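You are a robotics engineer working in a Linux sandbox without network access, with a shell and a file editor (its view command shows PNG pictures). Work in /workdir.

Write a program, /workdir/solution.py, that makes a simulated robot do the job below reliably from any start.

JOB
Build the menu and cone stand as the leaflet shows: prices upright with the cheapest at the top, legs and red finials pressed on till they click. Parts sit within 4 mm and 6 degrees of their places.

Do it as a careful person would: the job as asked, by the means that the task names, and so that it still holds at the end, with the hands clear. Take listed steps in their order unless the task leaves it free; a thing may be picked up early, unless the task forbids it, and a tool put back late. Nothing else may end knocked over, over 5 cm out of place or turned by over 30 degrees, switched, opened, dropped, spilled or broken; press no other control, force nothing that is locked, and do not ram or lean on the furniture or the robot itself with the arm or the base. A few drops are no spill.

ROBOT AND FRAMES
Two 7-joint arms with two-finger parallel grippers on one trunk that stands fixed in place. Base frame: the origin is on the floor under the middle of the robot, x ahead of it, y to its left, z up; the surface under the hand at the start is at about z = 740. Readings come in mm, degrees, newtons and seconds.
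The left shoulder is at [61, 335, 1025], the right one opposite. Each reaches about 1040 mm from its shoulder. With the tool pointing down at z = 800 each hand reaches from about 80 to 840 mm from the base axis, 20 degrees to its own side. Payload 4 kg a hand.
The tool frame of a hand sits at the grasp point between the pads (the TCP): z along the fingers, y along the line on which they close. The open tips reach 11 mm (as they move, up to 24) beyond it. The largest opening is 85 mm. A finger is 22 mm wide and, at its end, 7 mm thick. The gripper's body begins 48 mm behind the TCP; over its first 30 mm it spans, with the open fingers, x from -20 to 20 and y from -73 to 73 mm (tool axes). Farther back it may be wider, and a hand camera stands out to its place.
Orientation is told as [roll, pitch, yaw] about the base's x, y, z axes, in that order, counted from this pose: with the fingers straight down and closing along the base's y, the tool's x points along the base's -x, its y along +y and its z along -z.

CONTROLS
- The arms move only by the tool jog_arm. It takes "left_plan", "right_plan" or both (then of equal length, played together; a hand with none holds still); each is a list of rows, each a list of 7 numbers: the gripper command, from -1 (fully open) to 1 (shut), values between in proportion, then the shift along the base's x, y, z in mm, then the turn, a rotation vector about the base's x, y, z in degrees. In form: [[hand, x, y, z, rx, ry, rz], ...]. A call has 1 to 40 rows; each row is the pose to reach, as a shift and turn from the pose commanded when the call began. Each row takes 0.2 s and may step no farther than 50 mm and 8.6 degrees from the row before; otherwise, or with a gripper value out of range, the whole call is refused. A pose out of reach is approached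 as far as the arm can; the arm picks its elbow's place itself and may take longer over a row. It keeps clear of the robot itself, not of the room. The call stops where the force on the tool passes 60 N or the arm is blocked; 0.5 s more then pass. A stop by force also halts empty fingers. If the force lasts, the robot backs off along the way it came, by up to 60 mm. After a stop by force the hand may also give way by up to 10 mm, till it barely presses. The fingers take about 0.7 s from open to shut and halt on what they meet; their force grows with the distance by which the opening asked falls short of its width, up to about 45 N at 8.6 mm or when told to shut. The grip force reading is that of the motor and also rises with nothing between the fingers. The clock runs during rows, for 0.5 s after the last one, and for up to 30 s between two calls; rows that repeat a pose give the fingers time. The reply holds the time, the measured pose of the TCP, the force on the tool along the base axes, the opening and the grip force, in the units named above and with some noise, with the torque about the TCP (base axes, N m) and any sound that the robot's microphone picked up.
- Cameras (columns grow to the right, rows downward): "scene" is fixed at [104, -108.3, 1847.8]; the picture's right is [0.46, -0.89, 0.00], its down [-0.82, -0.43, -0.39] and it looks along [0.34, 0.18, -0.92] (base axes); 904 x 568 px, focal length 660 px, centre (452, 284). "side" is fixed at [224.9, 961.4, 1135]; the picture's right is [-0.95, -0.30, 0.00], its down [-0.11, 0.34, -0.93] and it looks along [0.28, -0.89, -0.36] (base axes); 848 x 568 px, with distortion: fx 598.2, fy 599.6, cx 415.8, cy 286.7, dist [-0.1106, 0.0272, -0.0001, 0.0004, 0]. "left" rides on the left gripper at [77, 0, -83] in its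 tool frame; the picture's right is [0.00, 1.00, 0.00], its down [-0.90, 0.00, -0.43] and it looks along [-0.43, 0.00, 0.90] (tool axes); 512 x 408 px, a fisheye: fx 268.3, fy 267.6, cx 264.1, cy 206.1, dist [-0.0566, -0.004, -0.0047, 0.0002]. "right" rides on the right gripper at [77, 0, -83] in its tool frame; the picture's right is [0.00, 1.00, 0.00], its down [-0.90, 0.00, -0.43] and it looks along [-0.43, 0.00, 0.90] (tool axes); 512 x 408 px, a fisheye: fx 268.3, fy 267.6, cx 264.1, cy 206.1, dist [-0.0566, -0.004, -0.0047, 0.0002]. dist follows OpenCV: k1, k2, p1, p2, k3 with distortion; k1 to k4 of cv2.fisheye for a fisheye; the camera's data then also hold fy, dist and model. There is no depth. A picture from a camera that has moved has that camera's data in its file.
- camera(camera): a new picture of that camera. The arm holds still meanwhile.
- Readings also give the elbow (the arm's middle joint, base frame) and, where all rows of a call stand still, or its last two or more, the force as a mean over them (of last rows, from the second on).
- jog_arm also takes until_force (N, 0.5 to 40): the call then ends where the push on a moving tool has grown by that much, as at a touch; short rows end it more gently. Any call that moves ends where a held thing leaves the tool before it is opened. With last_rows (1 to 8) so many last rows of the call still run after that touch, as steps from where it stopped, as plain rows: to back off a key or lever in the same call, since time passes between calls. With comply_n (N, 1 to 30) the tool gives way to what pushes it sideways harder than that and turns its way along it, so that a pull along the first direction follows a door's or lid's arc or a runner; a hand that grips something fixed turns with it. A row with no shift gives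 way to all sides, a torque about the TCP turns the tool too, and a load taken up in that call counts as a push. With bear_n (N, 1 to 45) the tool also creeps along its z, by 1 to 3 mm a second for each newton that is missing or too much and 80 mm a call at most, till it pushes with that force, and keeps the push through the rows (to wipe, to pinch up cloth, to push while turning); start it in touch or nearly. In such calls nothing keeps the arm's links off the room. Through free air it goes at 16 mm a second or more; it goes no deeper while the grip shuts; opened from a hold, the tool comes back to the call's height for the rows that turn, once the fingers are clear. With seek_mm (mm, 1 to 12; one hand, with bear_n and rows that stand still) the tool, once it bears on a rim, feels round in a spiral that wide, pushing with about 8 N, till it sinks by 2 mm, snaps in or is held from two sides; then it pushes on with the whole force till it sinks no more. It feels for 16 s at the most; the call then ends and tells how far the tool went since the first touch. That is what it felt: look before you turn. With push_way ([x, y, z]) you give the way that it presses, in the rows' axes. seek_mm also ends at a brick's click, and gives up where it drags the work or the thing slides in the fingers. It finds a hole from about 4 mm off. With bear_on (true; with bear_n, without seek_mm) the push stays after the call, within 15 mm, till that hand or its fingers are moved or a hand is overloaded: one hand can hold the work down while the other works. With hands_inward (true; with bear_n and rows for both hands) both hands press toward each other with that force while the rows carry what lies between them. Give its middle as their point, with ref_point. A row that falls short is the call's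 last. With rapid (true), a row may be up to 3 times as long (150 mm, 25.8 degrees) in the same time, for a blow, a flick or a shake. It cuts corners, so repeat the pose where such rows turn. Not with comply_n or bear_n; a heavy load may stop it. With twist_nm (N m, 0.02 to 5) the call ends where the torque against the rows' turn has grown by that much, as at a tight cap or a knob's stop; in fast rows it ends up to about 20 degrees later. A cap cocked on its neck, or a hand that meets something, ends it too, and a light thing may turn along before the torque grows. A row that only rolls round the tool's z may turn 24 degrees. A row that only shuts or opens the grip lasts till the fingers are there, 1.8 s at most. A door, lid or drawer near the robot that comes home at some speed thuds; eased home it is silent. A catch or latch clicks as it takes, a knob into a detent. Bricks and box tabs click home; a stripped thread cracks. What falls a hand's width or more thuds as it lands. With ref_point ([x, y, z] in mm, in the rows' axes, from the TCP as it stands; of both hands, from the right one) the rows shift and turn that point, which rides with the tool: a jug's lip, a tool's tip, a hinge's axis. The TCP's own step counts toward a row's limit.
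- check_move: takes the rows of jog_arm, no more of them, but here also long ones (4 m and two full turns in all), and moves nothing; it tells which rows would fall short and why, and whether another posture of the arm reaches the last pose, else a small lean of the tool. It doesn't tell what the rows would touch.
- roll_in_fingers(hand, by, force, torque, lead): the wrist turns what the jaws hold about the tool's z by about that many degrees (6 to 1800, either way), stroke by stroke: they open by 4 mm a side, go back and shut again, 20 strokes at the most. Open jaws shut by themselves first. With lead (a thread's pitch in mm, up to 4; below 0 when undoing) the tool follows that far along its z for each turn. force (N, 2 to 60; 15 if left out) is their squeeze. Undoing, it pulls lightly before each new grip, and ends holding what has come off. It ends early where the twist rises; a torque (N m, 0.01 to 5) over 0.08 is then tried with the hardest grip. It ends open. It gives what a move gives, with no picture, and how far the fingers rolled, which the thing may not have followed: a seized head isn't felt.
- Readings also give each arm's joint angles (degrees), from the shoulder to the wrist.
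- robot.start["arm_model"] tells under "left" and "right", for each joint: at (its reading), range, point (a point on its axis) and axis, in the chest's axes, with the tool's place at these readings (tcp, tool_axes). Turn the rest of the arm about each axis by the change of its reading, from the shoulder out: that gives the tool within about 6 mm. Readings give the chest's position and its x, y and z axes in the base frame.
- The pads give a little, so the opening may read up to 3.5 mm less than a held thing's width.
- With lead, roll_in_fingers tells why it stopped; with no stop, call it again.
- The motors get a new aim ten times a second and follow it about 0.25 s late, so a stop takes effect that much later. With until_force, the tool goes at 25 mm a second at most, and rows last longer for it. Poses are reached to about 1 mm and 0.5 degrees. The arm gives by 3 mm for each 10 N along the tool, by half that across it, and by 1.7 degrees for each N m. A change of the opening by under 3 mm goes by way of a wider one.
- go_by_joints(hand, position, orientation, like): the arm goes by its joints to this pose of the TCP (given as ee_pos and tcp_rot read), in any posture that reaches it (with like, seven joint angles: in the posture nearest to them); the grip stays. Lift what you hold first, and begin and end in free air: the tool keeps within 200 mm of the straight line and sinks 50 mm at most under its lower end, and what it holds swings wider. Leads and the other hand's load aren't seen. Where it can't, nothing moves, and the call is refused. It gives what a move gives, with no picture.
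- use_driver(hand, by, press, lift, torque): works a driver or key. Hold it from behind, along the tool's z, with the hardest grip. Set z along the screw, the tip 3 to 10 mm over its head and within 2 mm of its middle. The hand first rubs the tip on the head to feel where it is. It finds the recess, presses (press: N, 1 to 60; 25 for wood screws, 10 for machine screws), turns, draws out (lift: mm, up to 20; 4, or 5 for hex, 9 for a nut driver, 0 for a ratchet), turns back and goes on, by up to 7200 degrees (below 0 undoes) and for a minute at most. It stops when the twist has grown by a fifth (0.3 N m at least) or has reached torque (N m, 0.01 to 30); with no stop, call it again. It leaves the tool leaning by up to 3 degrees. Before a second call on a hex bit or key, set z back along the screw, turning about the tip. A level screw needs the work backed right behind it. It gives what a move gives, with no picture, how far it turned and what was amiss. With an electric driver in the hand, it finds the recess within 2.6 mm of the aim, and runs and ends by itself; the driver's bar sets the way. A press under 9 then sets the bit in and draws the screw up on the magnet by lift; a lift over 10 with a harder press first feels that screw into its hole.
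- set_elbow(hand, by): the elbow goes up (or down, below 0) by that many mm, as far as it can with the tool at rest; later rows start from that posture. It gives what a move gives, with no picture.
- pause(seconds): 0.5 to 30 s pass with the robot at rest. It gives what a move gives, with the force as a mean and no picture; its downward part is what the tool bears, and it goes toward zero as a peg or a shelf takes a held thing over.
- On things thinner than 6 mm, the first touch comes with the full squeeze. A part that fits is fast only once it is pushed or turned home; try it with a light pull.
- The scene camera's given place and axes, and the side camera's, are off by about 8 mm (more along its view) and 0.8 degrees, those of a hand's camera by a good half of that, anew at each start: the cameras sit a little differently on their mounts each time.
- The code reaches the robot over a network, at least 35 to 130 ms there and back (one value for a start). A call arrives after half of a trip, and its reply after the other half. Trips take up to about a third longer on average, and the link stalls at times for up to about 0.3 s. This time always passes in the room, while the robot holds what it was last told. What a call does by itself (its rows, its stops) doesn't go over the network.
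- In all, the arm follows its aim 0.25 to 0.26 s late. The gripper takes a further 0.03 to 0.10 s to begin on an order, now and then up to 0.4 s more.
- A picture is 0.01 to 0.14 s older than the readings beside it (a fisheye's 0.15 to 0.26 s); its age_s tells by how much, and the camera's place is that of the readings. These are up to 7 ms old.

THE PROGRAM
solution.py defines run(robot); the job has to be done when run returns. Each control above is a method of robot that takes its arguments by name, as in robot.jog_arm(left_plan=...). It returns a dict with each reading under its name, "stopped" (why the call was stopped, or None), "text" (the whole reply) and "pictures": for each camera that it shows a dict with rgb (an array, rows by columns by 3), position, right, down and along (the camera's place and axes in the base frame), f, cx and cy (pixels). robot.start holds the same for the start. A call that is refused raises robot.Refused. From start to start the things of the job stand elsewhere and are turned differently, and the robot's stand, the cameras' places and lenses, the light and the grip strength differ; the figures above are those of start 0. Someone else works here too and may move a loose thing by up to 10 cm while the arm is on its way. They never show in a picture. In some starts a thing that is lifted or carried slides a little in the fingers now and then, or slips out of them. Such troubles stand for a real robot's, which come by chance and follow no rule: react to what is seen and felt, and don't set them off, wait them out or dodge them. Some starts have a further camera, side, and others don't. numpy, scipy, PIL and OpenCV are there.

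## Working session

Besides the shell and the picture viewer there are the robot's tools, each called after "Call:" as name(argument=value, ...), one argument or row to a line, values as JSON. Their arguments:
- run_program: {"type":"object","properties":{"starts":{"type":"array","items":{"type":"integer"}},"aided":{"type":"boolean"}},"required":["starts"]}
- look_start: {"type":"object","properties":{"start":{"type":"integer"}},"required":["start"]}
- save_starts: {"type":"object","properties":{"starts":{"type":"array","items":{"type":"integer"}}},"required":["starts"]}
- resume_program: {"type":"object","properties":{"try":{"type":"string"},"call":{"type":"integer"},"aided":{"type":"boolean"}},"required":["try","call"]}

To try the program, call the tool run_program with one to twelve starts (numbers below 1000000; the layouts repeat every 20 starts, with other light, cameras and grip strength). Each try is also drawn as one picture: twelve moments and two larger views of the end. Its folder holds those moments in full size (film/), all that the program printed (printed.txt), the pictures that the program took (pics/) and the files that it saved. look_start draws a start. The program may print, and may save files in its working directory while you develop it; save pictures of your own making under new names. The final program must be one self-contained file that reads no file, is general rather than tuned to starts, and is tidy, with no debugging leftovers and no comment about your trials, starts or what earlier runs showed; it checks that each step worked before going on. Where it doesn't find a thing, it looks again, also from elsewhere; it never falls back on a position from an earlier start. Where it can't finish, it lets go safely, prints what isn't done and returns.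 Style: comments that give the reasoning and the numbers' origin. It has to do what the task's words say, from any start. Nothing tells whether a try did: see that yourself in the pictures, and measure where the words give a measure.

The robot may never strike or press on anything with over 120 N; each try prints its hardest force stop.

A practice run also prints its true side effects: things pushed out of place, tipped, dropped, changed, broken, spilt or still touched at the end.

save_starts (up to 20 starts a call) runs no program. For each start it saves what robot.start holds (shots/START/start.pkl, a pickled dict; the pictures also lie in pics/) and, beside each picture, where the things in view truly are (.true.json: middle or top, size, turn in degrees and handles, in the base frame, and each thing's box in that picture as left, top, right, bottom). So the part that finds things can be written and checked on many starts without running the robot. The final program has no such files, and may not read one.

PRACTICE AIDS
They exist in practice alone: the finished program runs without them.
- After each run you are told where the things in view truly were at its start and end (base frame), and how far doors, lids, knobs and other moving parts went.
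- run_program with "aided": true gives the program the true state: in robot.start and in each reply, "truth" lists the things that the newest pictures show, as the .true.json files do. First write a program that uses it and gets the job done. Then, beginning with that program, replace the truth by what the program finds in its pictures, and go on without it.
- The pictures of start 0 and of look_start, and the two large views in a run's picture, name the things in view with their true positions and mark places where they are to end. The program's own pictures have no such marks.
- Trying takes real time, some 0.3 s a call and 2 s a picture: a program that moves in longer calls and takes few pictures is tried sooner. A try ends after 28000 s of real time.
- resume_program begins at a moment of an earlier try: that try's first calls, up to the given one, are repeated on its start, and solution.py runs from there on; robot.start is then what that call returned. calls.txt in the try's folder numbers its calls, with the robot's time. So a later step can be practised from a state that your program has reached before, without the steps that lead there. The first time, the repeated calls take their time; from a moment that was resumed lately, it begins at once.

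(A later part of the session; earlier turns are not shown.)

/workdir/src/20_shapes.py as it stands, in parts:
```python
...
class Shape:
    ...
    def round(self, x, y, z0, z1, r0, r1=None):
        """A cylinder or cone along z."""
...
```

```bash
cd /workdir; cat src/90_job.py dev/rec.py dev/x_job.py dev/common.py dev/calls.py dev/pics.py
```

```text
# ======================================================================
# The job
# ======================================================================

# seat: the part's pose in the foot's frame. entry: how far above it the part first meets a rim.
Step = collections.namedtuple("Step", "name seat entry")

CONE_TIP = 33.5         # a cone stands on the trough's floor


def leaflet_steps():
    """The leaflet's panels 2 to 10, each as the steps that it leaves in free order."""
    shoulder = FOOT_TOP + POST_TOP
    rail = FOOT_TOP + LEG_TOP + 1
    panels = [[Step("post", yawed((s * SOCKET_X, SOCKET_Y, FOOT_TOP), 90 + 90 * s), TENON) for s in (-1, 1)]]
    for i, shade in enumerate(SLAT_SHADES):
        height = FOOT_TOP + GROOVE_END + i * SLAT_HEIGHT
        panels.append([Step(f"{shade} slat", pose((0, SOCKET_Y, height)), shoulder - height)])
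    return panels + [
        [Step("top rail", pose((0, SOCKET_Y, shoulder)), PIN)],
        [Step("finial", pose((s * SOCKET_X, SOCKET_Y, shoulder + RAIL_HEIGHT + 1)), PIN - RAIL_HEIGHT - 1) for s in (-1, 1)],
        [Step("leg", pose((s * PEG_X, PEG_Y, FOOT_TOP + 0.5)), PEG) for s in (-1, 1)],
        [Step("trough", pose((0, PEG_Y, FOOT_TOP - RECESS_DEPTH)), RECESS_DEPTH)],
        [Step("cone rail", pose((0, PEG_Y, rail)), LEG_PIN)],
        # The middle cone goes first, as the fingers would not fit between the outer two.
        [Step("cone", pose((0, PEG_Y, CONE_TIP)), rail + 15 - CONE_TIP)],
        [Step("cone", pose((s * CONE_HOLE_X, PEG_Y, CONE_TIP)), rail + 15 - CONE_TIP) for s in (-1, 1)]]


# The parts that a kind is put onto, where that is not the foot.
SUPPORTS = {"slat": "post", "top rail": "post", "finial": "post", "cone rail": "leg", "cone": "cone rail"}

# The points of a part that have to find their way in.
TIPS = {"post": [(0, 0, -TENON)], "slat": [(-96, 0, 0), (96, 0, 0)], "top rail": [(-105, 0, 0), (105, 0, 0)],
        "cone rail": [(-116, 0, 0), (116, 0, 0)], "trough": [(-90, 0, 0), (90, 0, 0)]}

# A move, and the step that it is to fulfil; without one the part is only put down for a new grasp.
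Errand = collections.namedtuple("Errand", "cost part move step")


class Builder(Bench):
    # -- planning ---------------------------------------------------------

    def spots_for(self, part, count):
        """Poses at which the part could lie on the cloth, 35 mm clear of its edge and of all else."""
        others = Boxes.union([FIXTURES.at(pose(-100 * UP)), self.things(part)])
        rest = RESTS[part.kind][0]
        rest = shifted(rest, -middle_of(part.shape, rest) * [1, 1, 0])
        spots = []
        for x, y, yaw in self.dice.uniform((280, -480, 0), (720, 480, 360), (30 * count, 3)):
            T = yawed((x, y, TABLE_Z), yaw) @ rest
            skin = carry(T, part.shape.skin)
            if (len(spots) < count and others.clearance(np.c_[skin, np.zeros(len(skin))], 36).min() > 35
                    and min(cv2.pointPolygonTest(self.table, p, True) for p in skin[::3, :2].tolist()) > 35):
                spots.append(T)
        return spots

    def relays(self, part, step, room):
        """First moves of the easiest pairs of moves, with a new grasp between them."""
        end = self.foot.T @ step.seat
        spots = self.spots_for(part, 150)
        if part.kind == "post":     # stood in its socket back to front, a post can be taken from above
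            spots.append(end @ yawed((0, 0, 0), 180))
        if not spots:
            return []
        starts = stances(part.kind, part.T, taking=True)
        second = link_costs(self.arms, part.kind, stances(part.kind, end, setting=True), step.entry + 10, spots, room)
        i = (second + link_costs(self.arms, part.kind, starts, CLOSE, spots, room)).argmin()
        # Each further grasp is a chance for a mishap, so it has to be well worth it.
        return [Errand(move.cost + second[i] + 2 + 3 * part.relays, part, move, None)
                for move in moves_between(self.arms, part.kind, starts, stances(part.kind, spots[i]), CLOSE, room)
                if np.isfinite(second[i])]

    def choose(self, steps, whim):
        """The easiest errand toward one of these steps; with some whim, now and then another one."""
        pairs = [(part, step, Boxes.union([FIXTURES, self.things(part)])) for step in steps for part in self.parts
                 if part.name == step.name and part.step is None and part.T is not None]
        errands = [Errand(move.cost, part, move, step) for part, step, room in pairs for move in moves_between(
            self.arms, part.kind, stances(part.kind, part.T, taking=True),
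            stances(part.kind, self.foot.T @ step.seat, setting=True), step.entry + 10, room)]
        if all(errand.cost > 2.5 for errand in errands):
            errands += [errand for pair in pairs for errand in self.relays(*pair)]
        if not errands:
            raise Setback(f"no hand can bring the {steps[0].name} to its place")
        return min(errands, key=lambda errand: errand.cost + whim * self.dice.random())

    # -- taking and putting down --------------------------------------------

    def take(self, part, move):
        arm, grasp = move.arm, move.grasp
        self.clear_for(arm)
        part.T = move.start.T
        arm.asked = spread_for(grasp.width)

        def tool_at(height):
            return shifted(part.T @ move.start.tilt @ grasp.tool, height * UP)

        arm.travel(arm.hover(tool_at(CLOSE), HOVER, self.room(arm)), self.room(arm), [tool_at(CLOSE), tool_at(0)])
        self.confirm(part, [arm.picture()], 4)
        arm.glide(tool_at(CLOSE))
        self.confirm(part, [arm.picture()], 3)
        arm.align(tool_at(CLOSE - 5), [(0, 0, 20)], 1.2)
        if arm.lower(arm.T[2, 3] - tool_at(0)[2, 3], 6):
            part.lose()
            raise Setback(f"the fingers met something over the {part.name}")
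        # Card is held with about 20 N, all else with the whole force.
        arm.set_fingers(grasp.width - 8 if part.kind == "cone" else 0)
        if abs(arm.opening - grasp.width) > 5:
            part.lose()
            raise Setback(f"the fingers missed the {part.name}")
        # The pads have centred and squared the part; along them it lies where it was seen.
        seen, meant = inverse(arm.T) @ part.T, inverse(grasp.tool)
        swing = turn_of(seen[:3, :3] @ meant[:3, :3].T)[1]
        contact = carry(grasp.tool, (0, 0, 14))
        hold = turned(meant, swing * Y, 14 * Z)
        arm.hold = arm.taken = shifted(hold, (carry(seen, contact) - carry(hold, contact)) * [1, 0, 1])
        arm.load, arm.heard, part.gripped, part.seat = part, "", arm.opening, None
        arm.withdraw(CLOSE, HOVER, self.room(arm))
        self.measure_hold(arm, arm.picture())

    def let_go(self, arm, rise):
        part, arm.load = arm.load, None
        arm.set_fingers(spread_for(part.gripped))
        arm.withdraw(rise, HOVER, self.room(arm))

    def put_down(self, arm, end):
        """On the table, to be grasped anew."""
        part = arm.load
        T = end @ inverse(arm.hold)
        arm.travel(arm.hover(shifted(T, CLOSE * UP), HOVER, self.room(arm)), self.room(arm), [shifted(T, CLOSE * UP), T])
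        self.measure_hold(arm, arm.picture())
        arm.glide(shifted(end, 25 * UP) @ inverse(arm.hold))
        arm.lower(25 if part.kind == "cone" else 30, 3)
        self.let_go(arm, CLOSE)
        part.T = end
        self.confirm(part, [arm.picture()], 5)

    # -- fitting parts in -----------------------------------------------------

    def supports(self, part, seat):
        found = [other for other in self.parts if other.kind == SUPPORTS.get(part.kind) and other.seat is not None]
        if part.kind == "finial":
            return sorted(found, key=lambda post: abs(post.seat[0, 3] - seat[0, 3]))[:1]
        return found

    def goal(self, seat, entry, supports):
        """The seat, moved as far as the supports stand off their own at the height of the entry."""
        T = self.foot.T @ seat
        if supports:
            tops = [(0, 0, seat[2, 3] + entry - part.seat[2, 3]) for part in supports]
            meant = np.array([carry(self.foot.T @ part.seat, top) for part, top in zip(supports, tops)])
            found = np.array([carry(part.T, top) for part, top in zip(supports, tops)])
            if len(supports) == 2:
                T = turned(T, (heading(found[1] - found[0]) - heading(meant[1] - meant[0])) * UP, T[:3, 3])
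            T = shifted(T, (found - meant).mean(0) * [1, 1, 0])
        return T

    def fit_in(self, arm, end, entry):
        part = arm.load
        seat = inverse(self.foot.T) @ end.T
        supports = self.supports(part, seat)
        tips = TIPS.get(part.kind, [(0, 0, 0)])
        clicks = part.kind in ("leg", "finial")

        def tool_at(height):
            return shifted(self.goal(seat, entry, supports), height * UP) @ end.tilt @ inverse(arm.hold)

        def height():
            return (carry(part.T, tips) - carry(self.foot.T @ seat, tips))[:, 2].mean()

        def home():
            return "snap" in arm.heard if clicks else height() < min(entry / 2, 5)

        arm.travel(arm.hover(tool_at(entry + 10), HOVER - 10, self.room(arm)), self.room(arm),
                   [tool_at(entry + 10), tool_at(0)])
        for attempt in range(3):
            views = []
            for over in (10, None):
                views.append(arm.picture())
                self.measure_hold(arm, views[-1])
                guesses = self.measure_stand(arm, views, supports)
                if over:
                    arm.glide(tool_at(entry + over), 15)
            error = arm.align(tool_at(entry + 4), carry(arm.hold, tips), 0.4)
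            if part.kind == "cone":     # pushed from below, a cone would jump out of the fingers
                arm.lower(height() - 1.5, 3)
            else:
                arm.lower(height() + 6, 5)
            first = height()
            if not home() and part.kind != "cone":
                arm.jog([arm.T] * 3, bear_n=20 if clicks else 10, seek_mm=3, push_way=[0, 0, -1])
                arm.lower(max(height(), 0) + 6, 6)
            if clicks and height() < entry / 2:
                arm.lower(12, 18)
            note("in", home(), f"al {error:.1f} h {first:.1f} {height():.1f}", arm.heard, "stand", [f"{g.firmness:.2f}" for g in guesses], guesses[0].change[[0, 1, 5]])  # dev
            if home():
                break
            arm.withdraw(entry + 10 - height(), HOVER - 10, self.room(arm))
        else:
            raise Setback(f"the {part.name} does not go in")
        self.let_go(arm, min(entry + 10, 120))
        part.seat, part.T = seat, self.foot.T @ seat
        guess = Guess(part.shape, part.T, part.T, [2, 2, 2, 2, 2, 2], self.things(part))
        fit([guess], [arm.picture()], 4)
        note("check", guess.change, round(guess.firmness, 2), round(guess.support, 2))  # dev

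    # -- the whole job --------------------------------------------------------

    def advance(self, steps, whim):
        for part in self.parts:
            if part.T is None and part.name == steps[0].name:
                self.look_for(part)
        cost, part, move, step = self.choose(steps, whim)
        note("==", part.name, move.arm.side, round(cost, 1), "" if step else "RELAY", "t" * (move.start.cost > 0) + "T" * (move.end.cost > 0), round(abs(move.arm.q[2])))  # dev
        self.take(part, move)
        if step:
            self.fit_in(move.arm, move.end, step.entry)
            part.step = step
            return
        part.relays += 1
        if move.end.T[2, 3] > TABLE_Z + FOOT_TOP - 1:
            self.fit_in(move.arm, move.end, TENON)
        else:
            self.put_down(move.arm, move.end.T)

    def free_hands(self):
        for arm in self.arms:
            if arm.load:
                part = arm.load
                grasp = Grasp(inverse(arm.hold), part.gripped, 0)
                spots = [stance for spot in self.spots_for(part, 100) for stance in stances(part.kind, spot)]
                cost = efforts(arm, spots, [grasp], CLOSE, Boxes.union([FIXTURES, self.things(part)]))[:, 0]
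                self.put_down(arm, spots[(cost + [gap(spot.T, part.T)[0] / 200 for spot in spots]).argmin()].T)
            elif arm.T[2, 3] < TABLE_Z + 110:
                arm.set_fingers(max(arm.asked, spread_for(arm.opening)))
                arm.withdraw(CLOSE, HOVER, self.room(arm))

    def build(self):
        for arm in self.arms:
            arm.rise(max(0, 1075 - arm.T[2, 3]))
            arm.mind_elbow()
        self.take_stock(self.survey())
        for panel in leaflet_steps():
            setbacks = 0
            while setbacks < 4:
                steps = [step for step in panel if all(part.step is not step for part in self.parts)]
                if not steps:
                    break
                try:
                    self.free_hands()
                    self.advance(steps, 0.7 * setbacks)
                except Setback as trouble:
                    setbacks += 1
                    note("SETBACK", trouble)  # dev
        for arm in self.arms:
            self.park(arm)


def run(robot):
    Builder(robot).build()


class Rec:
    """dev only: logs every call, and the program's state at every picture"""
    def __init__(s,robot):
        s._r=robot;s.log=[('start',{},robot.start)];s.start=robot.start;s.Refused=robot.Refused;s.n=0;s.snaps=[];s.bench=None
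    def __getattr__(s,n):
        f=getattr(s._r,n)
        def g(**kw):
            try: r=f(**kw)
            except s.Refused as e:
                s.n+=1;s.log.append((n,kw,{'refused':str(e),'text':str(e),'pictures':{}}));raise
            s.n+=1
            c=dict(r);c['pictures']={k:{**{a:b for a,b in p.items() if a!='rgb'},'jpg':cv2.imencode('.png',np.ascontiguousarray(p['rgb']))[1]} for k,p in r['pictures'].items()}
            s.log.append((n,kw,c))
            if n=='camera' and s.bench:
                b=s.bench
                s.snaps.append(dict(n=s.n,tag='pic',side=kw['camera'],table=b.table,parts=[(p.name,p.T,p.seat,p.gripped) for p in b.parts],
                    arms=[(a.T,a.q,a.opening,a.asked,b.parts.index(a.load) if a.load else None,a.hold,a.mount.change.copy()) for a in b.arms],
                    taken=[a.taken for a in b.arms],cloth=[a.mount.cloth for a in b.arms]))
            return r
        return g
    def save(s):
        import pickle
        pickle.dump(s.log,open('log.pkl','wb'));pickle.dump(s.snaps,open('snaps.pkl','wb'))


_REC = None
_NOTES = []


def note(*a):
    np.set_printoptions(precision=1, suppress=True, linewidth=170)
    _NOTES.append(f"[{_REC.n}] " + " ".join(map(str, a)))
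    if a[0] == "SETBACK":
        print(_NOTES[-1])


def run(robot):
    global _REC
    _REC = robot = Rec(robot)
    try:
        robot.bench = Builder(robot)
        robot.bench.build()
    finally:
        robot.save()
        open("notes.txt", "w").write("\n".join(_NOTES) + "\n")
import glob,pickle,sys,os,json,time
for f in sorted(glob.glob('/workdir/src/[0-9]*.py')):
    exec(compile(open(f).read(),f,'exec'))
np.set_printoptions(precision=2,suppress=True,linewidth=170)
def tool_of(r,side): return pose(r[side+'_ee_pos'],Rotation.from_euler('xyz',r[side+'_tcp_rot'],degrees=True).as_matrix()@TOOL_DOWN)
def load_views(run,mounts=None):
    log=pickle.load(open(f'/workdir/runs/{run}/log.pkl','rb'))
    mounts=mounts or {k:Mount(5,.6) if k in('left','right') else Mount(10,1) for k in('left','right','scene','side')}
    out=[];last=None
    for i,(n,k,r) in enumerate(log):
        if 'left_ee_pos' in r:last=r
        for cam,p in r['pictures'].items():
            if 'rgb' not in p and 'jpg' in p: p['rgb']=cv2.imdecode(p['jpg'],1)
            if cam in('left','right'):
                p={**p,'position':(tool_of(last,cam)@CAMERA)[:3,3]};v=View(p,mounts[cam],finger_boxes(last[cam+'_opening']).grown(1).at(tool_of(last,cam)));v.tool=tool_of(last,cam);v.opening=last[cam+'_opening']
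            else: v=View(p,mounts[cam])
            v.cam=cam;v.call=i;out.append(v)
    return out,mounts
def draw(v,items,s=2,boxes=None):
    im=cv2.resize(v.rgb,None,fx=s,fy=s,interpolation=cv2.INTER_CUBIC)
    for it in items:
        sh,T,o=(it.shape,it.T,it.others) if isinstance(it,Guess) else it
        P,px,n,_,_=v.edge_samples(sh,T,o or Boxes())
        if not len(P):continue
        off,st=v.edges_across(px,n,2);good=(st*(abs(off)<.9)).max(1)>.4
        for p,g in zip(px,good): cv2.circle(im,tuple(np.rint((p+.5)*s-.5).astype(int).tolist()),1 if s>2 else 0,(0,255,0) if g else (255,0,255),-1)
    if boxes is not None:
        for p in v.project(boxes.skin(3)): cv2.circle(im,tuple(np.rint((p+.5)*s-.5).astype(int).tolist()),0,(255,255,0),-1)
    return im[::-1,::-1].copy() if v.fisheye else im
def sheet(ims,c,out='/workdir/dev/t.png'):
    h=max(i.shape[0] for i in ims);w=max(i.shape[1] for i in ims)
    W=np.zeros((h*((len(ims)+c-1)//c),w*c,3),'u1')
    for k,i in enumerate(ims): W[k//c*h:k//c*h+i.shape[0],k%c*w:k%c*w+i.shape[1]]=i
    cv2.imwrite(out,W[...,::-1])
def truth(s):
    seen={}
    for f in sorted(glob.glob(f'/workdir/shots/{s}/pics/*.true.json')):
        for t in json.load(open(f))['things']: seen[(t['name'],tuple(t['centre']))]=t
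    return list(seen.values())
def start_views(s):
    d=pickle.load(open(f'/workdir/shots/{s}/start.pkl','rb'));out={}
    for cam,p in d['pictures'].items():
        out[cam]=View(p,Mount(5,.6),finger_boxes(85).grown(2).at(tool_of(d,cam)) if cam in('left','right') else None)
    return out,d
COLS=np.array([(0,60,0),(255,255,255),(255,255,0),(255,128,0),(128,0,255),(110,60,20),(255,150,200),(0,0,255),(220,180,120),(255,0,0)])
def shade_im(S): return (S@COLS/255).clip(0,255).astype('u1')

class Fake:
    def __init__(s,st): s.start=st
def stock(run,cache=True):
    f=f'/workdir/dev/cache_{run}.pkl'
    log=pickle.load(open(f'/workdir/runs/{run}/log.pkl','rb'))
    b=Bench(Fake(log[0][2]))
    if cache and os.path.exists(f):
        Ts,ms,b.table=pickle.load(open(f,'rb'))
        for p,T in zip(b.parts,Ts):p.T=T
        for a,m in zip(b.arms,ms):a.mount.move(m)
        return b
    views,_=load_views(run,{**{a.side:a.mount for a in b.arms},'scene':Mount(10,1),'side':Mount(10,1)})
    b.take_stock([v for v in views if v.fisheye and v.call>0][:12])
    pickle.dump(([p.T for p in b.parts],[a.mount.change for a in b.arms],b.table),open(f,'wb'))
    return b

class Replay:
    """feeds a log back to the program"""
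    class Refused(Exception): pass
    class Diverged(BaseException): pass
    def __init__(s,run):
        s.log=pickle.load(open(f'/workdir/runs/{run}/log.pkl','rb'));s.start=s.log[0][2];s.n=0
    def __getattr__(s,name):
        def g(**kw):
            s.n+=1
            if s.n>=len(s.log): raise s.Diverged('end')
            n,k,r=s.log[s.n]
            if n!=name or set(k)!=set(kw): raise s.Diverged((s.n,n,name))
            if 'refused' in r: raise s.Refused(r['refused'])
            r=dict(r);r['pictures']={c:{**p,'rgb':cv2.imdecode(p['jpg'],1)} for c,p in r['pictures'].items()}
            return r
        return g

def restore(R,s,cls=None):
    b=(cls or Bench)(R)
    for p,(n,T,seat,g) in zip(b.parts,s['parts']): p.T,p.seat,p.gripped=T,seat,g
    for a,(T,q,o,ask,l,h,m) in zip(b.arms,s['arms']):
        a.T,a.q,a.opening,a.asked,a.hold=T,q,o,ask,h;a.load=None if l is None else b.parts[l];a.mount.move(m)
    for a,t,c in zip(b.arms,s.get('taken',()),s.get('cloth',())): a.taken,a.mount.cloth=t,c
    b.table=s.get('table')
    return b,b.arms[s['side']=='right']
def view_at(R,n,arm):
    p=R.log[n][2]['pictures'][arm.side];p={**p,'rgb':cv2.imdecode(p['jpg'],1),'position':(arm.T@CAMERA)[:3,3]}
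    return View(p,arm.mount,finger_boxes(arm.opening).grown(1).at(arm.T))
import pickle,sys,numpy as np
log=pickle.load(open(f'/workdir/runs/{sys.argv[1]}/log.pkl','rb'))
a=int(sys.argv[2]) if len(sys.argv)>2 else 0;b=int(sys.argv[3]) if len(sys.argv)>3 else len(log)
for i,(n,k,r) in list(enumerate(log))[a:b]:
    if n=='pause': continue
    side='left' if 'left_plan' in k or k.get('hand')=='left' else 'right' if 'right_plan' in k or k.get('hand')=='right' else None
    o={x:y for x,y in k.items() if 'plan' not in x and x not in('hand','push_way')}
    pl=k.get(f'{side}_plan')
    s=f"{i} {n[:3]} {(side or '')[:1]} {o or ''} "+(f"{len(pl)}r {np.round(pl[-1],1).tolist()} " if pl else '')
    if n=='check_move': s+=r['text'][:250].replace('\n',' ')
    elif side: s+=f"t={r['t']} p={r[side+'_ee_pos']} r={r[side+'_tcp_rot']} F={np.round(r.get(side+'_mean force',r[side+'_contact_force'])).tolist()} o={r[side+'_opening']} g={r[side+'_grasp_force']:.0f}"+(f" q={np.round(r[side+'_joint angles']).tolist()}" if len(sys.argv)>4 else '')
    if r.get('stopped'): s+=' '+r['stopped'].split('):')[-1].split(';')[0][:45]
    if r.get('heard'): s+=' HEARD '+str(r['heard'])
    print(s.replace(', ',',').replace('.0,',',').replace('.0]',']').replace("'",""))
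import pickle,sys,numpy as np,cv2
# pics.py run cols scale calls...
log=pickle.load(open(f'/workdir/runs/{sys.argv[1]}/log.pkl','rb'));c=int(sys.argv[2]);s=float(sys.argv[3]);ims=[]
for a in sys.argv[4:]:
    lo,_,hi=a.partition('-')
    for i in range(int(lo),int(hi or lo)+1):
        for cam,p in log[i][2]['pictures'].items():
            im=p['rgb'] if 'rgb' in p else cv2.imdecode(p['jpg'],1)
            if cam in('left','right'): im=im[::-1,::-1]
            im=cv2.resize(im,None,fx=s,fy=s,interpolation=cv2.INTER_CUBIC if s>1 else cv2.INTER_AREA)
            cv2.putText(im,f'{i} {cam}',(4,14),0,.5,(255,255,0));ims.append(im)
h=max(i.shape[0] for i in ims);w=max(i.shape[1] for i in ims)
W=np.zeros((h*((len(ims)+c-1)//c),w*c,3),'u1')
for k,i in enumerate(ims): W[k//c*h:k//c*h+i.shape[0],k%c*w:k%c*w+i.shape[1]]=i
cv2.imwrite('/workdir/dev/t.png',W[...,::-1])
```

```bash
cd /workdir; cat runs/009_start22/notes.txt; ls runs/009_start22 runs/009_start22/pics | head -30
```

```text
[54] == post right 0.6   21
[84] in True al 0.5 h 25.7 1.6  stand ['0.40'] [-1.   0.6 -0.5]
[88] check [ 1.  -1.   0.9  0.1  0.1 -0. ] 0.48 0.73
[88] == post left 0.0   19
[113] in True al 0.4 h 0.9 0.9  stand ['0.63'] [ 0.1 -0.1  0.1]
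[117] check [-0.   0.   0.3  0.1  0.3  0.3] 0.27 0.77
[117] == pink slat left 0.1   1
[143] in True al 0.6 h -0.2 -0.2  stand ['0.49', '0.72', '1.00'] [-0.   0.1  0.1]
[147] check [-0.2 -1.4  1.4 -1.6  0.2  0. ] 0.34 0.85
[147] == brown slat left 1.6   23
[160] hold unsure 0.37 0.64
[160] slid [ 0.   0.8 -0.3  1. ] 0 0.37 0.64
[164] hold unsure 0.42 0.52
[164] slid [-0.3  0.8  0.1  1. ] 1 0.42 0.52
[167] hold unsure 0.28 0.36
[167] slid [ 0.4 -1.   0.1  1. ] 1 0.28 0.36
[174] in True al 0.8 h 0.1 0.1  stand ['0.50', '0.69', '1.00'] [-0.2 -0.  -0. ]
[178] check [ 0.1 -0.3 -0.1  0.9 -0.   0.3] 0.19 0.32
[178] == purple slat left 0.0   25
[204] in True al 0.5 h 0.5 0.5  stand ['0.50', '0.74', '1.00'] [ 0.1 -0.2  0. ]
[208] check [-0.7 -0.8  0.8 -1.7  0.6 -0.2] 0.69 0.78
[208] == orange slat left 0.0   25
[234] in True al 0.6 h -0.5 -0.5  stand ['0.45', '0.60', '1.00'] [-0.2  0.2 -0.1]
[238] check [-0.1 -0.9  1.1 -1.3  1.2  0.1] 0.52 0.85
[238] == yellow slat left 0.0   26
[261] in True al 0.3 h -0.1 -0.1  stand ['0.46', '0.57', '1.00'] [ 0.  -0.2  0. ]
[265] check [ 2.1 -0.8  3.2 -0.   0.4  0.1] 0.42 0.88
[265] == white slat left 0.0   30
[293] in True al 0.8 h -0.1 -0.1  stand ['0.43', '0.43', '1.00'] [-0.1 -0.   0. ]
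[297] check [ 1.2 -0.6  3.4  1.1 -0.2  0.1] 0.91 0.91
[297] == top rail right 0.1   5
[312] hold unsure 0.38 0.54
[312] slid [-0.4  0.3  0.1  1. ] 0 0.38 0.54
[327] in True al 0.8 h 0.1 0.1  stand ['0.45', '0.00', '0.00'] [ 0.4  0.2 -0. ]
[331] check [ 0.2 -0.2  0.2  0.4 -0.4  0. ] 0.55 0.64
[331] == finial right 0.0   21
[355] in True al 0.3 h -0.1 -0.1 snap stand ['0.55', '0.87'] [ 0.2 -0.2 -0. ]
[359] check [-0.2  1.1  1.6 -0.2 -0.  -0. ] 0.89 0.83
[359] == finial right 0.0   29
[382] in True al 0.3 h 0.2 -0.0 snap stand ['0.44', '0.87'] [ 0.2 -0.2  0. ]
[384] SETBACK the right arm was held up: None
[384] == finial left 0.0   20
[409] in True al 0.2 h -0.0 -0.2 popsnap stand ['0.54', '0.92'] [-0.3  0.1 -0. ]
[411] SETBACK the left arm was held up: None
[411] == finial left 0.2   19
[424] hold unsure 0.4 0.44
[424] slid [ 0.   0.7 -0.1  1. ] 0 0.4 0.44
[436] in True al 0.4 h -0.1 -0.1 popsnap stand ['0.45', '0.65'] [0.1 0.  0. ]
[438] SETBACK the left arm was held up: None
[438] == finial left 0.0   10
[464] in True al 0.2 h 11.5 -0.2 popsnap stand ['0.53', '0.70'] [-0.2  0.1 -0. ]
[466] SETBACK the left arm was held up: None
[466] == leg right 0.0   14
[475] unsure [ 0.4 -0.4  0.   0.   0.   0. ] 0.4531208323525506 0.5899322628974915 [0.1 0.2 0.  0.  0.  5. ]
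[475] SETBACK the leg is not where it was
[490] look for leg True (array([ 440.5, -257.3,  771. ]), array([ 0., -0.,  1.]))
[490] == leg right 0.0   29
[497] unsure [-0.2 -0.1  0.   0.   0.   0. ] 0.4462211125773911 0.5927571058273315 [0.1 0.2 0.  0.  0.  5. ]
[497] SETBACK the leg is not where it was
[511] look for leg True (array([ 440.7, -257.1,  771. ]), array([ 0., -0.,  1.]))
[511] == leg right 0.0   32
[524] hold unsure 0.3 0.46
[524] slid [-3.   0.3  3.8  1. ] 3 0.45 0.54
[528] hold unsure 0.35 0.46
[528] slid [-0.2  0.  -0.   1. ] 0 0.35 0.46
[531] hold unsure 0.36 0.48
[531] slid [ 0.1 -0.1 -0.1  1. ] 0 0.36 0.48
[536] in True al 0.4 h 6.9 -3.7 snap stand ['0.37'] [ 0.1  0.2 -0.1]
[540] check [-0.8 -0.1  1.5 -0.3 -0.6  0. ] 0.45 0.68
[540] == leg left 0.2   14
[549] unsure [-0.2  0.3  0.  -0.  -0.   0. ] 0.402408072369578 0.5982875227928162 [0.1 0.1 0.  0.  0.  5. ]
[549] SETBACK the leg is not where it was
[566] look for leg True (array([ 510.5, -225. ,  771. ]), array([-0., -0.,  1.]))
[566] == leg left 0.2   16
[581] hold unsure 0.41 0.56
[581] slid [-0.1  0.7  0.3  1. ] 0 0.41 0.56
[585] hold unsure 0.43 0.52
[585] slid [ 0.1  0.  -0.7  1. ] 0 0.43 0.52
[588] hold unsure 0.37 0.51
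[588] slid [-0.1 -0.1 -0.   1. ] 0 0.37 0.51
[595] in True al 0.5 h -0.3 -0.3 snap stand ['0.41'] [-0.1 -0.4  0. ]
[597] SETBACK the left arm was held up: None
[597] == trough right 0.0   8
[624] in True al 0.5 h 0.1 0.1  stand ['0.32'] [ 1.5 -0.  -0.1]
[628] check [ 0.2 -0.4  1.8  0.3 -0.3  0. ] 0.93 0.92
[628] == cone rail right 0.2   33
[655] in True al 0.6 h -0.4 -0.4  stand ['0.66', '0.00'] [-0.  -0.  -0.1]
[659] check [-0.3 -0.3 -0.5 -0.3  0.1  0. ] 0.73 0.84
[659] == cone right 2.9 RELAY  30
[673] hold unsure 0.38 0.69
[673] slid [ 1.1  0.4 -0.6  1. ] 1 0.38 0.69
[683] == cone right 0.0   30
[688] unsure [ 0.2  0.1  0.  -0.  -0.   0.1] 0.43631278523610345 0.651006281375885 [0.1 0.1 0.  0.  0.  0.2]
[688] SETBACK the cone is not where it was
[700] look for cone True (array([ 651. , -427.2,  755.8]), array([-1. ,  0. ,  0.2]))
[700] == cone right 0.2   18
[723] in True al 0.3 h 1.6 1.6  stand ['0.39', '0.74'] [0.  0.2 0. ]
[727] check [-1.   0.3 -0.5 -0.5  1.2  0. ] 0.66 0.75
[727] == cone right 0.9   5
[742] hold unsure 0.39 0.72
[742] slid [-3.5  0.7 -8.9  1. ] 4 0.68 0.81
[753] in False al 0.4 h 28.6 28.6  stand ['0.30', '0.46'] [-2.1  0.4  0. ]
[756] hold unsure 0.25 0.56
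[756] slid [ 1.5 -0.1  2.4  1. ] 4 0.47 0.62
[759] hold unsure 0.3 0.59
[759] slid [ 1.9 -0.2  6.4  1. ] 0 0.47 0.65
[761] in True al 0.4 h 1.5 1.5  stand ['0.33', '0.47'] [-0.7 -0.2 -0. ]
[765] check [ 3.4 -2.1  1.5  0.1 -0.9  0. ] 0.55 0.7
[765] == cone left 1.4   5
[781] hold unsure 0.39 0.72
[781] slid [ 0.6  0.7 -0.7  1. ] 1 0.39 0.72
[796] in True al 1.2 h 0.9 0.9  stand ['0.58', '0.66'] [ 2.6 -0.4  0.1]
[800] check [-1.3 -0.   1.4 -0.1 -0.3 -0. ] 0.78 0.8
runs/009_start22:
calls.txt
film
film.png
log.pkl
notes.txt
pics
printed.txt
snaps.pkl
solution.py

runs/009_start22/pics:
000_left.json
000_left.png
000_right.json
000_right.png
000_scene.json
000_scene.png
000_side.json
000_side.png
010_right.json
010_right.png
014_right.json
014_right.png
019_right.json
019_right.png
023_right.json
023_right.png
028_right.json
028_right.png
```

```bash
cd /workdir; export OMP_NUM_THREADS=1 OPENBLAS_NUM_THREADS=1; python3 dev/calls.py 009_start22 376 386 q; python3 - <<'E'
import pickle
log=pickle.load(open('runs/009_start22/log.pkl','rb'))
for i in (383,384):
    print(log[i][2]['text'][:1200]); print(log[i][1])
print(log[384][2].keys())
print(log[380][2].get('truth'))
E
```

```text
376 cam  {camera: right} 
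377 jog r  5r [1,0.2,0.1,-44,-0.1,0,0.1] t=575.6 p=[599.5,33,1017.9] r=[-0.1,8,-108.2] F=[0,0,-0] o=24.8 g=42 q=[26,47,-16,42,7,85,35]
379 cam  {camera: right} 
380 jog r  2r [1,-0.3,-0.6,-6.6,-0,-0.1,-0.4] t=578.1 p=[599,32.5,1012.2] r=[-0.1,8,-108.6] F=[0,0,-1] o=24.8 g=41 q=[26,47,-16,44,7,84,35]
381 jog r {until_force: 5} 12r [1,0,0,-24.5,0,0,0] t=581.0 p=[599.3,32.4,993.8] r=[0,8.1,-108.6] F=[0,0,-1] o=24.8 g=42 q=[26,47,-16,47,7,81,35]  the force on the tool changed by as much as  HEARD snap
382 jog r {until_force: 18} 7r [1,0,0,-12,0,0,0] t=583.0 p=[599.4,33.1,993.6] r=[0.3,8.5,-108.6] F=[-2,-2,16] o=24.8 g=42 q=[26,47,-16,48,7,80,35]
383 jog r  3r [0.1,0,0,0,0,0,0] t=584.8 p=[599.4,33.2,993.7] r=[0.2,8.5,-108.6] F=[-0,-0,-0] o=39.8 g=0 q=[26,46,-16,48,7,80,35]
384 jog r  6r [0.1,0,0,78.7,0,0,0] t=586.6 p=[598.9,32.5,1060.2] r=[0.2,8,-108.6] F=[0,1,0] o=39.8 g=0 q=[27,47,-15,34,7,93,35]
385 che r  7r [0.1,-268.9,-552.5,19.8,-2.7,8.9,-106.2] every row is in reach
t: 584.8
left_ee_pos: [329.9, 519.5, 1081.1]
left_tcp_rot: [0.0, -0.1, -145.2]
left_contact_force: [0.0, 0.6, 0.4]
left_mean force: [-0.16, 0.14, -0.22]
left_torque: [0.01, 0.02, 0.01]
left_opening: 25.7
left_grasp_force: 0.0
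left_joint angles: [-16.9, 2.4, 19.5, 97.7, -0.8, 80.1, 1.7]
left_elbow: [74.3, 340.9, 1444.7]
right_ee_pos: [599.4, 33.2, 993.7]
right_tcp_rot: [0.2, 8.5, -108.6]
right_contact_force: [0.4, -0.3, 0.1]
right_mean force: [-0.02, -0.19, -0.02]
right_torque: [0.0, 0.0, 0.01]
right_opening: 39.8
right_grasp_force: 0.0
right_joint angles: [25.5, 46.5, -15.8, 47.7, 6.8, 79.8, 34.8]
right_elbow: [336.1, -199.9, 1314.8]
right joints allow a turn about the tool's z of: [230.0, -150.0]
chest position: [-0.0, -0.0, 1024.9]
chest axes: [[1.0, 0.0, 0.0], [0.0, 1.0, 0.0], [0.0, 0.0, 1.0]]
{'right_plan': [[0.08235294117647063, 0.0, 0.0, 0.0, 0.0, 0.0, 0.0], [0.08235294117647063, 0.0, 0.0, 0.0, 0.0, 0.0, 0.0], [0.08235294117647063, 0.0, 0.0, 0.0, 0.0, 0.0, 0.0]]}
t: 586.6
left_ee_pos: [330.0, 519.5, 1081.1]
left_tcp_rot: [0.0, -0.1, -145.2]
left_contact_force: [0.2, 0.4, -0.5]
left_torque: [0.01, 0.0, -0.02]
left_opening: 25.7
left_grasp_force: 0.1
left_joint angles: [-16.9, 2.4, 19.5, 97.7, -0.8, 80.1, 1.7]
left_elbow: [74.3, 340.9, 1444.7]
right_ee_pos: [598.9, 32.5, 1060.2]
right_tcp_rot: [0.2, 8.0, -108.6]
right_contact_force: [0.5, 0.6, 0.5]
right_torque: [-0.01, 0.02, -0.01]
right_opening: 39.8
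right_grasp_force: 0.0
right_joint angles: [27.2, 47.3, -15.3, 33.7, 6.9, 93.2, 35.2]
right_elbow: [336.9, -195.6, 1309.5]
right joints allow a turn about the tool's z of: [220.0, -150.0]
chest position: [0.1, -0.0, 1024.9]
chest axes: [[1.0, 0.0, -0.0001], [0.0, 1.0, 0.0], [0.0001, 0.0, 1.0]]
{'right_plan': [[0.08235294117647063, 0.0, 0.0, 7.154545454545428, 0.0, 0.0, 0.0], [0.08235294117647063, 0.0, 0.0, 21.463636363636397, 0.0, 0.0, 0.0], [0.08235294117647063, 0.0, 0.0, 39.350000000000136, 0.0, 0.0, 0.0], [0.08235294117647063, 0.0, 0.0, 57.23636363636365, 0.0, 0.0, 0.0], [0.08235294117647063, 0.0, 0.0, 71.5454545454545, 0.0, 0.0, 0.0], [0.08235294117647063, 0.0, 0.0, 78.70000000000005, 0.0, 0.0, 0.0]]}
dict_keys(['stopped', 'text', 't', 'left_ee_pos', 'left_tcp_rot', 'left_contact_force', 'left_torque', 'left_opening', 'left_grasp_force', 'left_joint angles', 'left_elbow', 'right_ee_pos', 'right_tcp_rot', 'right_contact_force', 'right_torque', 'right_opening', 'right_grasp_force', 'right_joint angles', 'right_elbow', "right joints allow a turn about the tool's z of", 'chest position', 'chest axes', 'truth', 'pictures'])
[{'name': 'menu stand foot', 'centre': [645.0, -74.0, 763.0], 'size': [270.0, 160.0, 47.0], 'yaw': 87.0, 'tilt': 0, 'foot_top_z': [740.0, 787.0]}, {'name': 'grooved post', 'centre': [600.0, 34.0, 864.0], 'size': [30.0, 30.0, 232.0], 'yaw': -93.0, 'tilt': 0, 'foot_top_z': [748.0, 980.0]}, {'name': 'grooved post', 'centre': [587.0, -175.0, 864.0], 'size': [30.0, 30.0, 232.0], 'yaw': 87.0, 'tilt': 0, 'foot_top_z': [748.0, 980.0]}, {'name': 'white price slat', 'centre': [594.0, -71.0, 937.0], 'size': [193.0, 12.0, 22.0], 'yaw': -93.0, 'tilt': 0, 'foot_top_z': [926.0, 948.0]}, {'name': 'yellow price slat', 'centre': [594.0, -71.0, 915.0], 'size': [193.0, 12.0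, 22.0], 'yaw': -93.0, 'tilt': 0, 'foot_top_z': [904.0, 926.0]}, {'name': 'orange price slat', 'centre': [594.0, -71.0, 893.0], 'size': [193.0, 12.0, 22.0], 'yaw': 87.0, 'tilt': 0, 'foot_top_z': [882.0, 904.0]}, {'name': 'purple price slat', 'centre': [594.0, -72.0, 871.0], 'size': [193.0, 12.0, 22.0], 'yaw': -94.0, 'tilt': 0, 'foot_top_z': [860.0, 882.0]}, {'name': 'brown price slat', 'centre': [594.0, -71.0, 849.0], 'size': [193.0, 12.0, 22.0], 'yaw': -93.0, 'tilt': 0, 'foot_top_z': [838.0, 860.0]}, {'name': 'pink price slat', 'centre': [594.0, -71.0, 827.0], 'size': [193.0, 12.0, 22.0], 'yaw': -93.0, 'tilt': 0, 'foot_top_z': [816.0, 838.0]}, {'name': 'top rail', 'centre': [593.0, -70.0, 978.0], 'size': [244.0, 30.0, 56.0], 'yaw': 87.0, 'tilt': 0, 'foot_top_z': [950.0, 1006.0]}, {'name': 'steel drip trough', 'centre': [473.0, -392.0, 748.0], 'size': [180.0, 48.0, 17.0], 'yaw': -89.0, 'tilt': 0, 'foot_top_z': [740.0, 757.0]}, {'name': 'cone rail', 'centre': [786.0, -435.0, 747.0], 'size': [264.0, 56.0, 15.0], 'yaw': 154.0, 'tilt': 0, 'foot_top_z': [740.0, 755.0]}, {'name': 'card cone', 'centre': [448.0, 25.0, 755.0], 'size': [56.0, 53.0, 115.0], 'yaw': -90.0, 'tilt': 79, 'foot_top_z': [719.0, 792.0]}, {'name': 'card cone', 'centre': [448.0, -67.0, 755.0], 'size': [56.0, 53.0, 115.0], 'yaw': -90.0, 'tilt': 79, 'foot_top_z': [719.0, 792.0]}, {'name': 'card cone', 'centre': [448.0, -159.0, 755.0], 'size': [56.0, 53.0, 115.0], 'yaw': -90.0, 'tilt': 79, 'foot_top_z': [719.0, 792.0]}, {'name': 'red finial', 'centre': [587.0, -175.0, 979.0], 'size': [25.0, 25.0, 25.0], 'yaw': -62.0, 'tilt': 0, 'foot_top_z': [966.0, 991.0]}]
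```

```bash
cd /workdir; cat > dev/t_short.py <<'E'
import pickle,sys,numpy as np,glob
for run in sys.argv[1:]:
    log=pickle.load(open(f'/workdir/runs/{run}/log.pkl','rb'))
    last=log[0][2];prev=None
    for i,(n,k,r) in enumerate(log):
        if n=='jog_arm' and 'left_ee_pos' in r:
            side='left' if 'left_plan' in k else 'right'
            want=np.array(last[side+'_ee_pos'])+k[side+'_plan'][-1][1:4]
            err=np.array(r[side+'_ee_pos'])-want
            o={x:y for x,y in k.items() if 'plan' not in x and x!='push_way'}
            if np.linalg.norm(err)>3.5 and not r['stopped'] and 'seek_mm' not in k:
                print(run[-2:],i,o,np.round(k[side+'_plan'][-1][1:4]),'err',np.round(err,1),'F',np.round(r[side+'_contact_force']), 'short' in r['text'])
        if 'left_ee_pos' in r:last=r
E
python3 dev/t_short.py 009_start22 009_start23 009_start31
```

```text
22 382 {'until_force': 18} [  0.   0. -12.] err [ 0.1  0.7 11.8] F [-2. -2. 16.] False
22 384 {} [ 0.  0. 79.] err [ -0.5  -0.7 -12.2] F [0. 1. 0.] False
22 409 {'until_force': 18} [  0.   0. -12.] err [ 0.7 -0.2 11.8] F [-2.  2. 15.] False
22 411 {} [-2.  1. 79.] err [ -0.1  -0.6 -12. ] F [0. 0. 0.] False
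22 436 {'until_force': 18} [  0.   0. -12.] err [ 0.2  0.4 12. ] F [-1. -1. 16.] False
22 438 {} [ 0.  0. 79.] err [ -0.4   0.5 -12.8] F [ 0.  0. -0.] False
22 464 {'until_force': 18} [  0.   0. -12.] err [ 1.2 -0.4 11.8] F [-1.  2. 15.] False
22 466 {} [-2.  1. 79.] err [ -0.1   0.2 -12.1] F [-1.  0. -1.] False
22 595 {'until_force': 18} [  0.   0. -12.] err [ 0.1  0.  12. ] F [-6.  3. 15.] False
22 597 {} [ 0.  0. 78.] err [ -0.2  -1.1 -10.6] F [-1. -0.  0.] False
23 359 {'until_force': 18} [  0.   0. -12.] err [ 1.1 -0.7 11.8] F [-1.  1. 16.] False
23 361 {} [ 0.  0. 79.] err [ -1.4   0.7 -11.2] F [-1. -0. -0.] False
23 436 {'until_force': 18} [  0.   0. -12.] err [ 0.   0.5 11.9] F [-0. -1. 14.] False
23 438 {} [ 0.  0. 79.] err [ -0.3   0.3 -12.3] F [ 1. -1. -1.] False
23 462 {'until_force': 18} [  0.   0. -12.] err [-0.6  1.  12.2] F [-2. -2. 14.] False
23 464 {} [ 0.  0. 79.] err [  0.1  -0.8 -12.5] F [-0.  0. -0.] False
31 30 {} [-227. -502.    4.] err [-1.5  2.3 -2.3] F [-1.  1. -1.] False
31 44 {} [ -38. -278.  -12.] err [-1.  -1.4  3.3] F [-0.  0.  0.] False
31 48 {} [-225.   11.    8.] err [-1.7  0.5 -3.6] F [ 0. -0.  0.] False
31 56 {} [-228.  504.    8.] err [0.1 3.  2.4] F [-0. -0.  0.] False
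31 89 {} [ 132. -842. -225.] err [ 1.7 -4.  -0.8] F [-0.  1.  0.] False
31 133 {} [ -61. -347.  176.] err [ 2.4 -0.6  3.6] F [-0. -1. -0.] False
31 136 {} [ -3.   1. -49.] err [-2.3 -1.  -2.8] F [ 1.  0. -1.] False
31 151 {} [-177.  414. -161.] err [-4.  -3.2  1.3] F [ 0. -0.  0.] False
31 154 {} [  3.   4. -56.] err [ 3.   2.3 -0.2] F [-0.  0. -0.] False
31 207 {} [  0.   0. 155.] err [ 0.3 -2.2  3.1] F [ 0.  0. -0.] False
31 211 {} [-242.  326. -188.] err [-3.1  1.2 -2.9] F [0. 1. 0.] False
31 214 {} [  4.  -2. -52.] err [3.7 0.6 0.3] F [ 1. -0. -0.] False
31 242 {} [-243. -440.   36.] err [-3.8 -1.1  1.3] F [ 0. -1. -0.] False
31 283 {} [ 107. -389.  174.] err [ 2.8 -1.5 -2.4] F [ 1. -0. -0.] False
31 331 {} [-277. -428. -242.] err [ 1.8 -0.2  3.6] F [0. 1. 1.] False
31 387 {'until_force': 18} [  0.   0. -12.] err [ 0.3  0.5 11.8] F [-1. -0. 14.] False
31 389 {} [ 0.  0. 79.] err [ -1.2   0.3 -12.1] F [ 0. -1.  0.] False
31 417 {'until_force': 18} [  0.   0. -12.] err [-0.1 -0.6 12. ] F [-0.  1. 17.] False
31 419 {} [ 0.  0. 79.] err [  0.   -0.3 -11.9] F [-0.  0. -0.] False
31 449 {'until_force': 18} [  0.   0. -12.] err [ 0.9 -1.2 12.1] F [-2.  3. 17.] False
31 451 {} [ 0.  0. 79.] err [ -2.    1.  -12.7] F [ 0. -1.  0.] False
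31 477 {'until_force': 18} [  0.   0. -12.] err [ 0.2  1.9 11.7] F [-0. -2. 15.] False
31 479 {} [-2. -2. 79.] err [ -1.1  -1.  -11.1] F [0. 0. 0.] False
31 488 {} [ 0.  0. 90.] err [ 1.4 -0.7 -3.2] F [-0. -0.  1.] False
31 520 {} [ -1.   3. -45.] err [-2.7  2.1 -1.8] F [ 0.  0. -0.] False
31 527 {'until_force': 18} [  0.   0. -12.] err [ 0.   0.1 12. ] F [-2.  1. 16.] False
31 529 {} [ 0.  0. 78.] err [ -2.4   0.1 -11.4] F [ 1.  1. -0.] False
31 579 {} [177. 309.  13.] err [ 1.9 -0.9  4.2] F [ 0.  0. -1.] False
31 642 {} [-254.  270.   62.] err [-1.  -2.8  3.6] F [-0.  0. -1.] False
31 645 {} [  1.   2. -49.] err [ 0.   2.2 -2.9] F [ 0.  1. -2.] False
```

```bash
cd /workdir; for s in 24 33 36; do echo "--- $s"; head -32 runs/009_start$s/notes.txt | cut -c1-150; done
```

```text
--- 24
[54] == post right 0.0   20
[84] in True al 0.3 h 23.7 0.6  stand ['0.72'] [0.1 0.1 0.1]
[88] check [ 1.   0.2  1.1  0.1  0.2 -0.2] 0.45 0.72
[88] == post right 1.4  t 16
[93] unsure [ 0.4 -0.5  0.  -0.   0.  -0. ] 0.38781435166148714 0.7682831287384033 [0.2 0.4 0.  0.  0.  0.1]
[93] SETBACK the post is not where it was
[105] look for post True (array([ 607. , -386.5,  755. ]), array([-1., -0., -0.]))
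[105] == post right 0.0   4
[131] in True al 0.6 h 1.2 1.2  stand ['0.65'] [-0.2  0.4  0. ]
[135] check [-1.7  0.1  1.1 -0.   0.4  0.1] 0.45 0.7
[135] == pink slat left 0.1   20
[162] in True al 0.4 h 1.1 1.1  stand ['0.53', '1.00', '0.62'] [ 0.2 -0.   0. ]
[166] check [ 0.6  0.7  0.6  0.9  1.4 -0.2] 0.21 0.74
[166] == brown slat left 0.0   27
[179] hold unsure 0.4 0.63
[179] slid [-2.6  0.8 -1.2  1. ] 2 0.52 0.66
[183] hold unsure 0.28 0.48
[183] slid [ 0.6 -0.2  0.1  1. ] 0 0.28 0.48
[186] hold unsure 0.15 0.26
[186] slid [-1.8 -0.4 -1.8  1. ] 14 0.29 0.34
[191] in True al 0.2 h 20.5 1.5  stand ['0.59', '1.00', '0.63'] [-0.  -0.1  0. ]
[195] check [-0.8 -0.1  0.1  0.   0.   2.2] 0.28 0.35
[195] == purple slat left 0.0   17
[212] hold unsure 0.45 0.64
[212] slid [-0.2  0.3  0.1  1. ] 0 0.45 0.64
[218] in True al 0.4 h 0.4 0.4  stand ['0.53', '0.61', '0.67'] [ 0.2 -0.   0. ]
[222] check [ 0.3 -0.7  1.9  1.2  1.9 -0.4] 0.18 0.62
[222] == orange slat right 0.0   14
[246] in True al 0.4 h -3.2 -3.2  stand ['0.63', '0.36', '1.00'] [ 0.1 -0.2 -0. ]
[250] check [-0.1  0.2 -0.1  0.3 -2.1 -0.3] 0.21 0.84
[250] == yellow slat left 0.0   10
[280] in True al 0.3 h 32.9 1.7  stand ['0.48', '1.00', '0.18'] [ 0.2 -0.   0.1]
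--- 33
[54] == post right 0.0   28
[81] in True al 0.0 h 24.1 1.2  stand ['0.63'] [0.  0.2 0.1]
[85] check [ 0.7  0.7  0.8  0.1  0.3 -0.4] 0.25 0.74
[85] == post right 0.3   7
[115] in True al 0.9 h 25.4 2.7  stand ['0.61'] [ 0.1 -0.1 -0.1]
[119] check [-0.4 -0.1  0.6 -0.   0.4 -0.1] 0.47 0.78
[119] == pink slat right 0.2   18
[146] in True al 0.6 h 0.7 0.7  stand ['0.52', '0.63', '1.00'] [ 0.1 -0.2 -0. ]
[150] check [ 0.3 -0.8  0.7 -1.1  0.3 -0.2] 0.19 0.85
[150] == brown slat right 0.1   47
[168] hold unsure 0.27 0.34
[168] slid [ 0.  -0.3  0.2  1. ] 0 0.27 0.34
[171] hold unsure 0.21 0.26
[171] slid [ -2.6   0.3 -12.1   1. ] 4 0.32 0.39
[176] in False al 0.4 h 16.1 10.1  stand ['0.56', '0.57', '1.00'] [-0.1 -0.1  0. ]
[179] hold unsure 0.42 0.42
[179] slid [ 0.5  0.  -0.   1. ] 0 0.42 0.42
[182] hold unsure 0.22 0.24
[182] slid [-0.8  0.3 -5.6  1. ] 6 0.29 0.37
[190] in False al 0.5 h 57.8 41.2  stand ['0.54', '0.51', '1.00'] [ 0.3 -0.   0. ]
[193] hold unsure 0.05 0.42
[193] slid [11.7 -0.5  7.5  1. ] 19 0.64 0.7
[196] hold unsure 0.2 0.43
[196] slid [-0.3 -0.1 -0.   1. ] 0 0.2 0.43
[201] in False al 0.4 h 50.7 47.0  stand ['0.56', '0.33', '0.97'] [ 0.2 -0.1  0. ]
[202] SETBACK the brown slat does not go in
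[206] hold unsure 0.14 0.39
[206] slid [-4.3  0.1  1.3  1. ] 15 0.51 0.69
[212] == brown slat right 0.0   17
[229] hold unsure 0.23 0.33
[229] slid [-2.5  0.7 -6.1  1. ] 4 0.33 0.43
[232] hold unsure 0.2 0.22
--- 36
[54] == post right 0.1   23
[83] in True al 0.5 h 1.2 1.2  stand ['0.67'] [-0.4  0.2 -0.1]
[87] check [ 0.9 -0.2  1.   0.  -0.1 -0.1] 0.5 0.81
[87] == post right 5.4 RELAY  14
[111] == post left 2.0   17
[141] in True al 0.4 h 26.9 2.4  stand ['0.55'] [ 0.4  0.1 -0.1]
[145] check [-0.1 -0.3  1.5  0.2  0.8 -0.4] 0.55 0.72
[145] == pink slat right 4.0  tT 9
[174] in True al 1.0 h 0.2 0.2  stand ['0.65', '0.66', '1.00'] [ 0.1 -0.1  0. ]
[178] check [0.3 0.5 0.  0.1 0.1 0.2] 0.47 0.81
[178] == brown slat right 1.4  T 46
[200] in True al 0.4 h 0.4 0.4  stand ['0.63', '0.66', '0.86'] [ 0.2 -0.2 -0. ]
[204] check [ 0.8 -0.2  0.3 -0.2 -0.5  0.2] 0.21 0.35
[204] == purple slat right 1.8   44
[232] in True al 0.9 h -0.1 -0.1  stand ['0.65', '0.71', '1.00'] [ 0.  -0.1  0.1]
[236] check [-0.4 -0.1  0.1  0.  -0.  -0. ] 0.81 0.75
[236] == orange slat right 1.3  T 21
[263] in True al 1.0 h 0.1 0.1  stand ['0.61', '0.64', '1.00'] [ 0.2 -0.  -0.1]
[267] check [ 0.3  1.   0.3 -0.3 -0.   0.2] 0.3 0.86
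[267] == yellow slat left 1.4   6
[286] hold unsure 0.1 0.7
[286] slid [0.3 0.6 0.4 1. ] 6 0.73 0.79
[295] in True al 0.5 h 0.8 0.8  stand ['0.59', '1.00', '0.59'] [-0.1 -0.1 -0. ]
[299] check [0.1 0.1 0.  0.1 0.1 0. ] 0.38 0.7
[299] == white slat left 0.4   44
[325] in True al 0.5 h -0.1 -0.1  stand ['0.56', '1.00', '0.58'] [0.  0.2 0.2]
[329] check [ 1.9  0.8  3.4  0.3 -0.9 -0.1] 0.91 0.92
[329] == top rail left 0.6   12
[337] unsure [-0.3 -0.6 -0.  -0.  -0.   0.4] 0.4277624710454241 0.4761844277381897 [0.3 0.1 0.  0.  0.  0.1]
[337] SETBACK the top rail is not where it was
[351] look for top rail True (array([649.4,  59. , 768. ]), array([-0., -0.,  1.]))
[351] == top rail left 0.6   29
```

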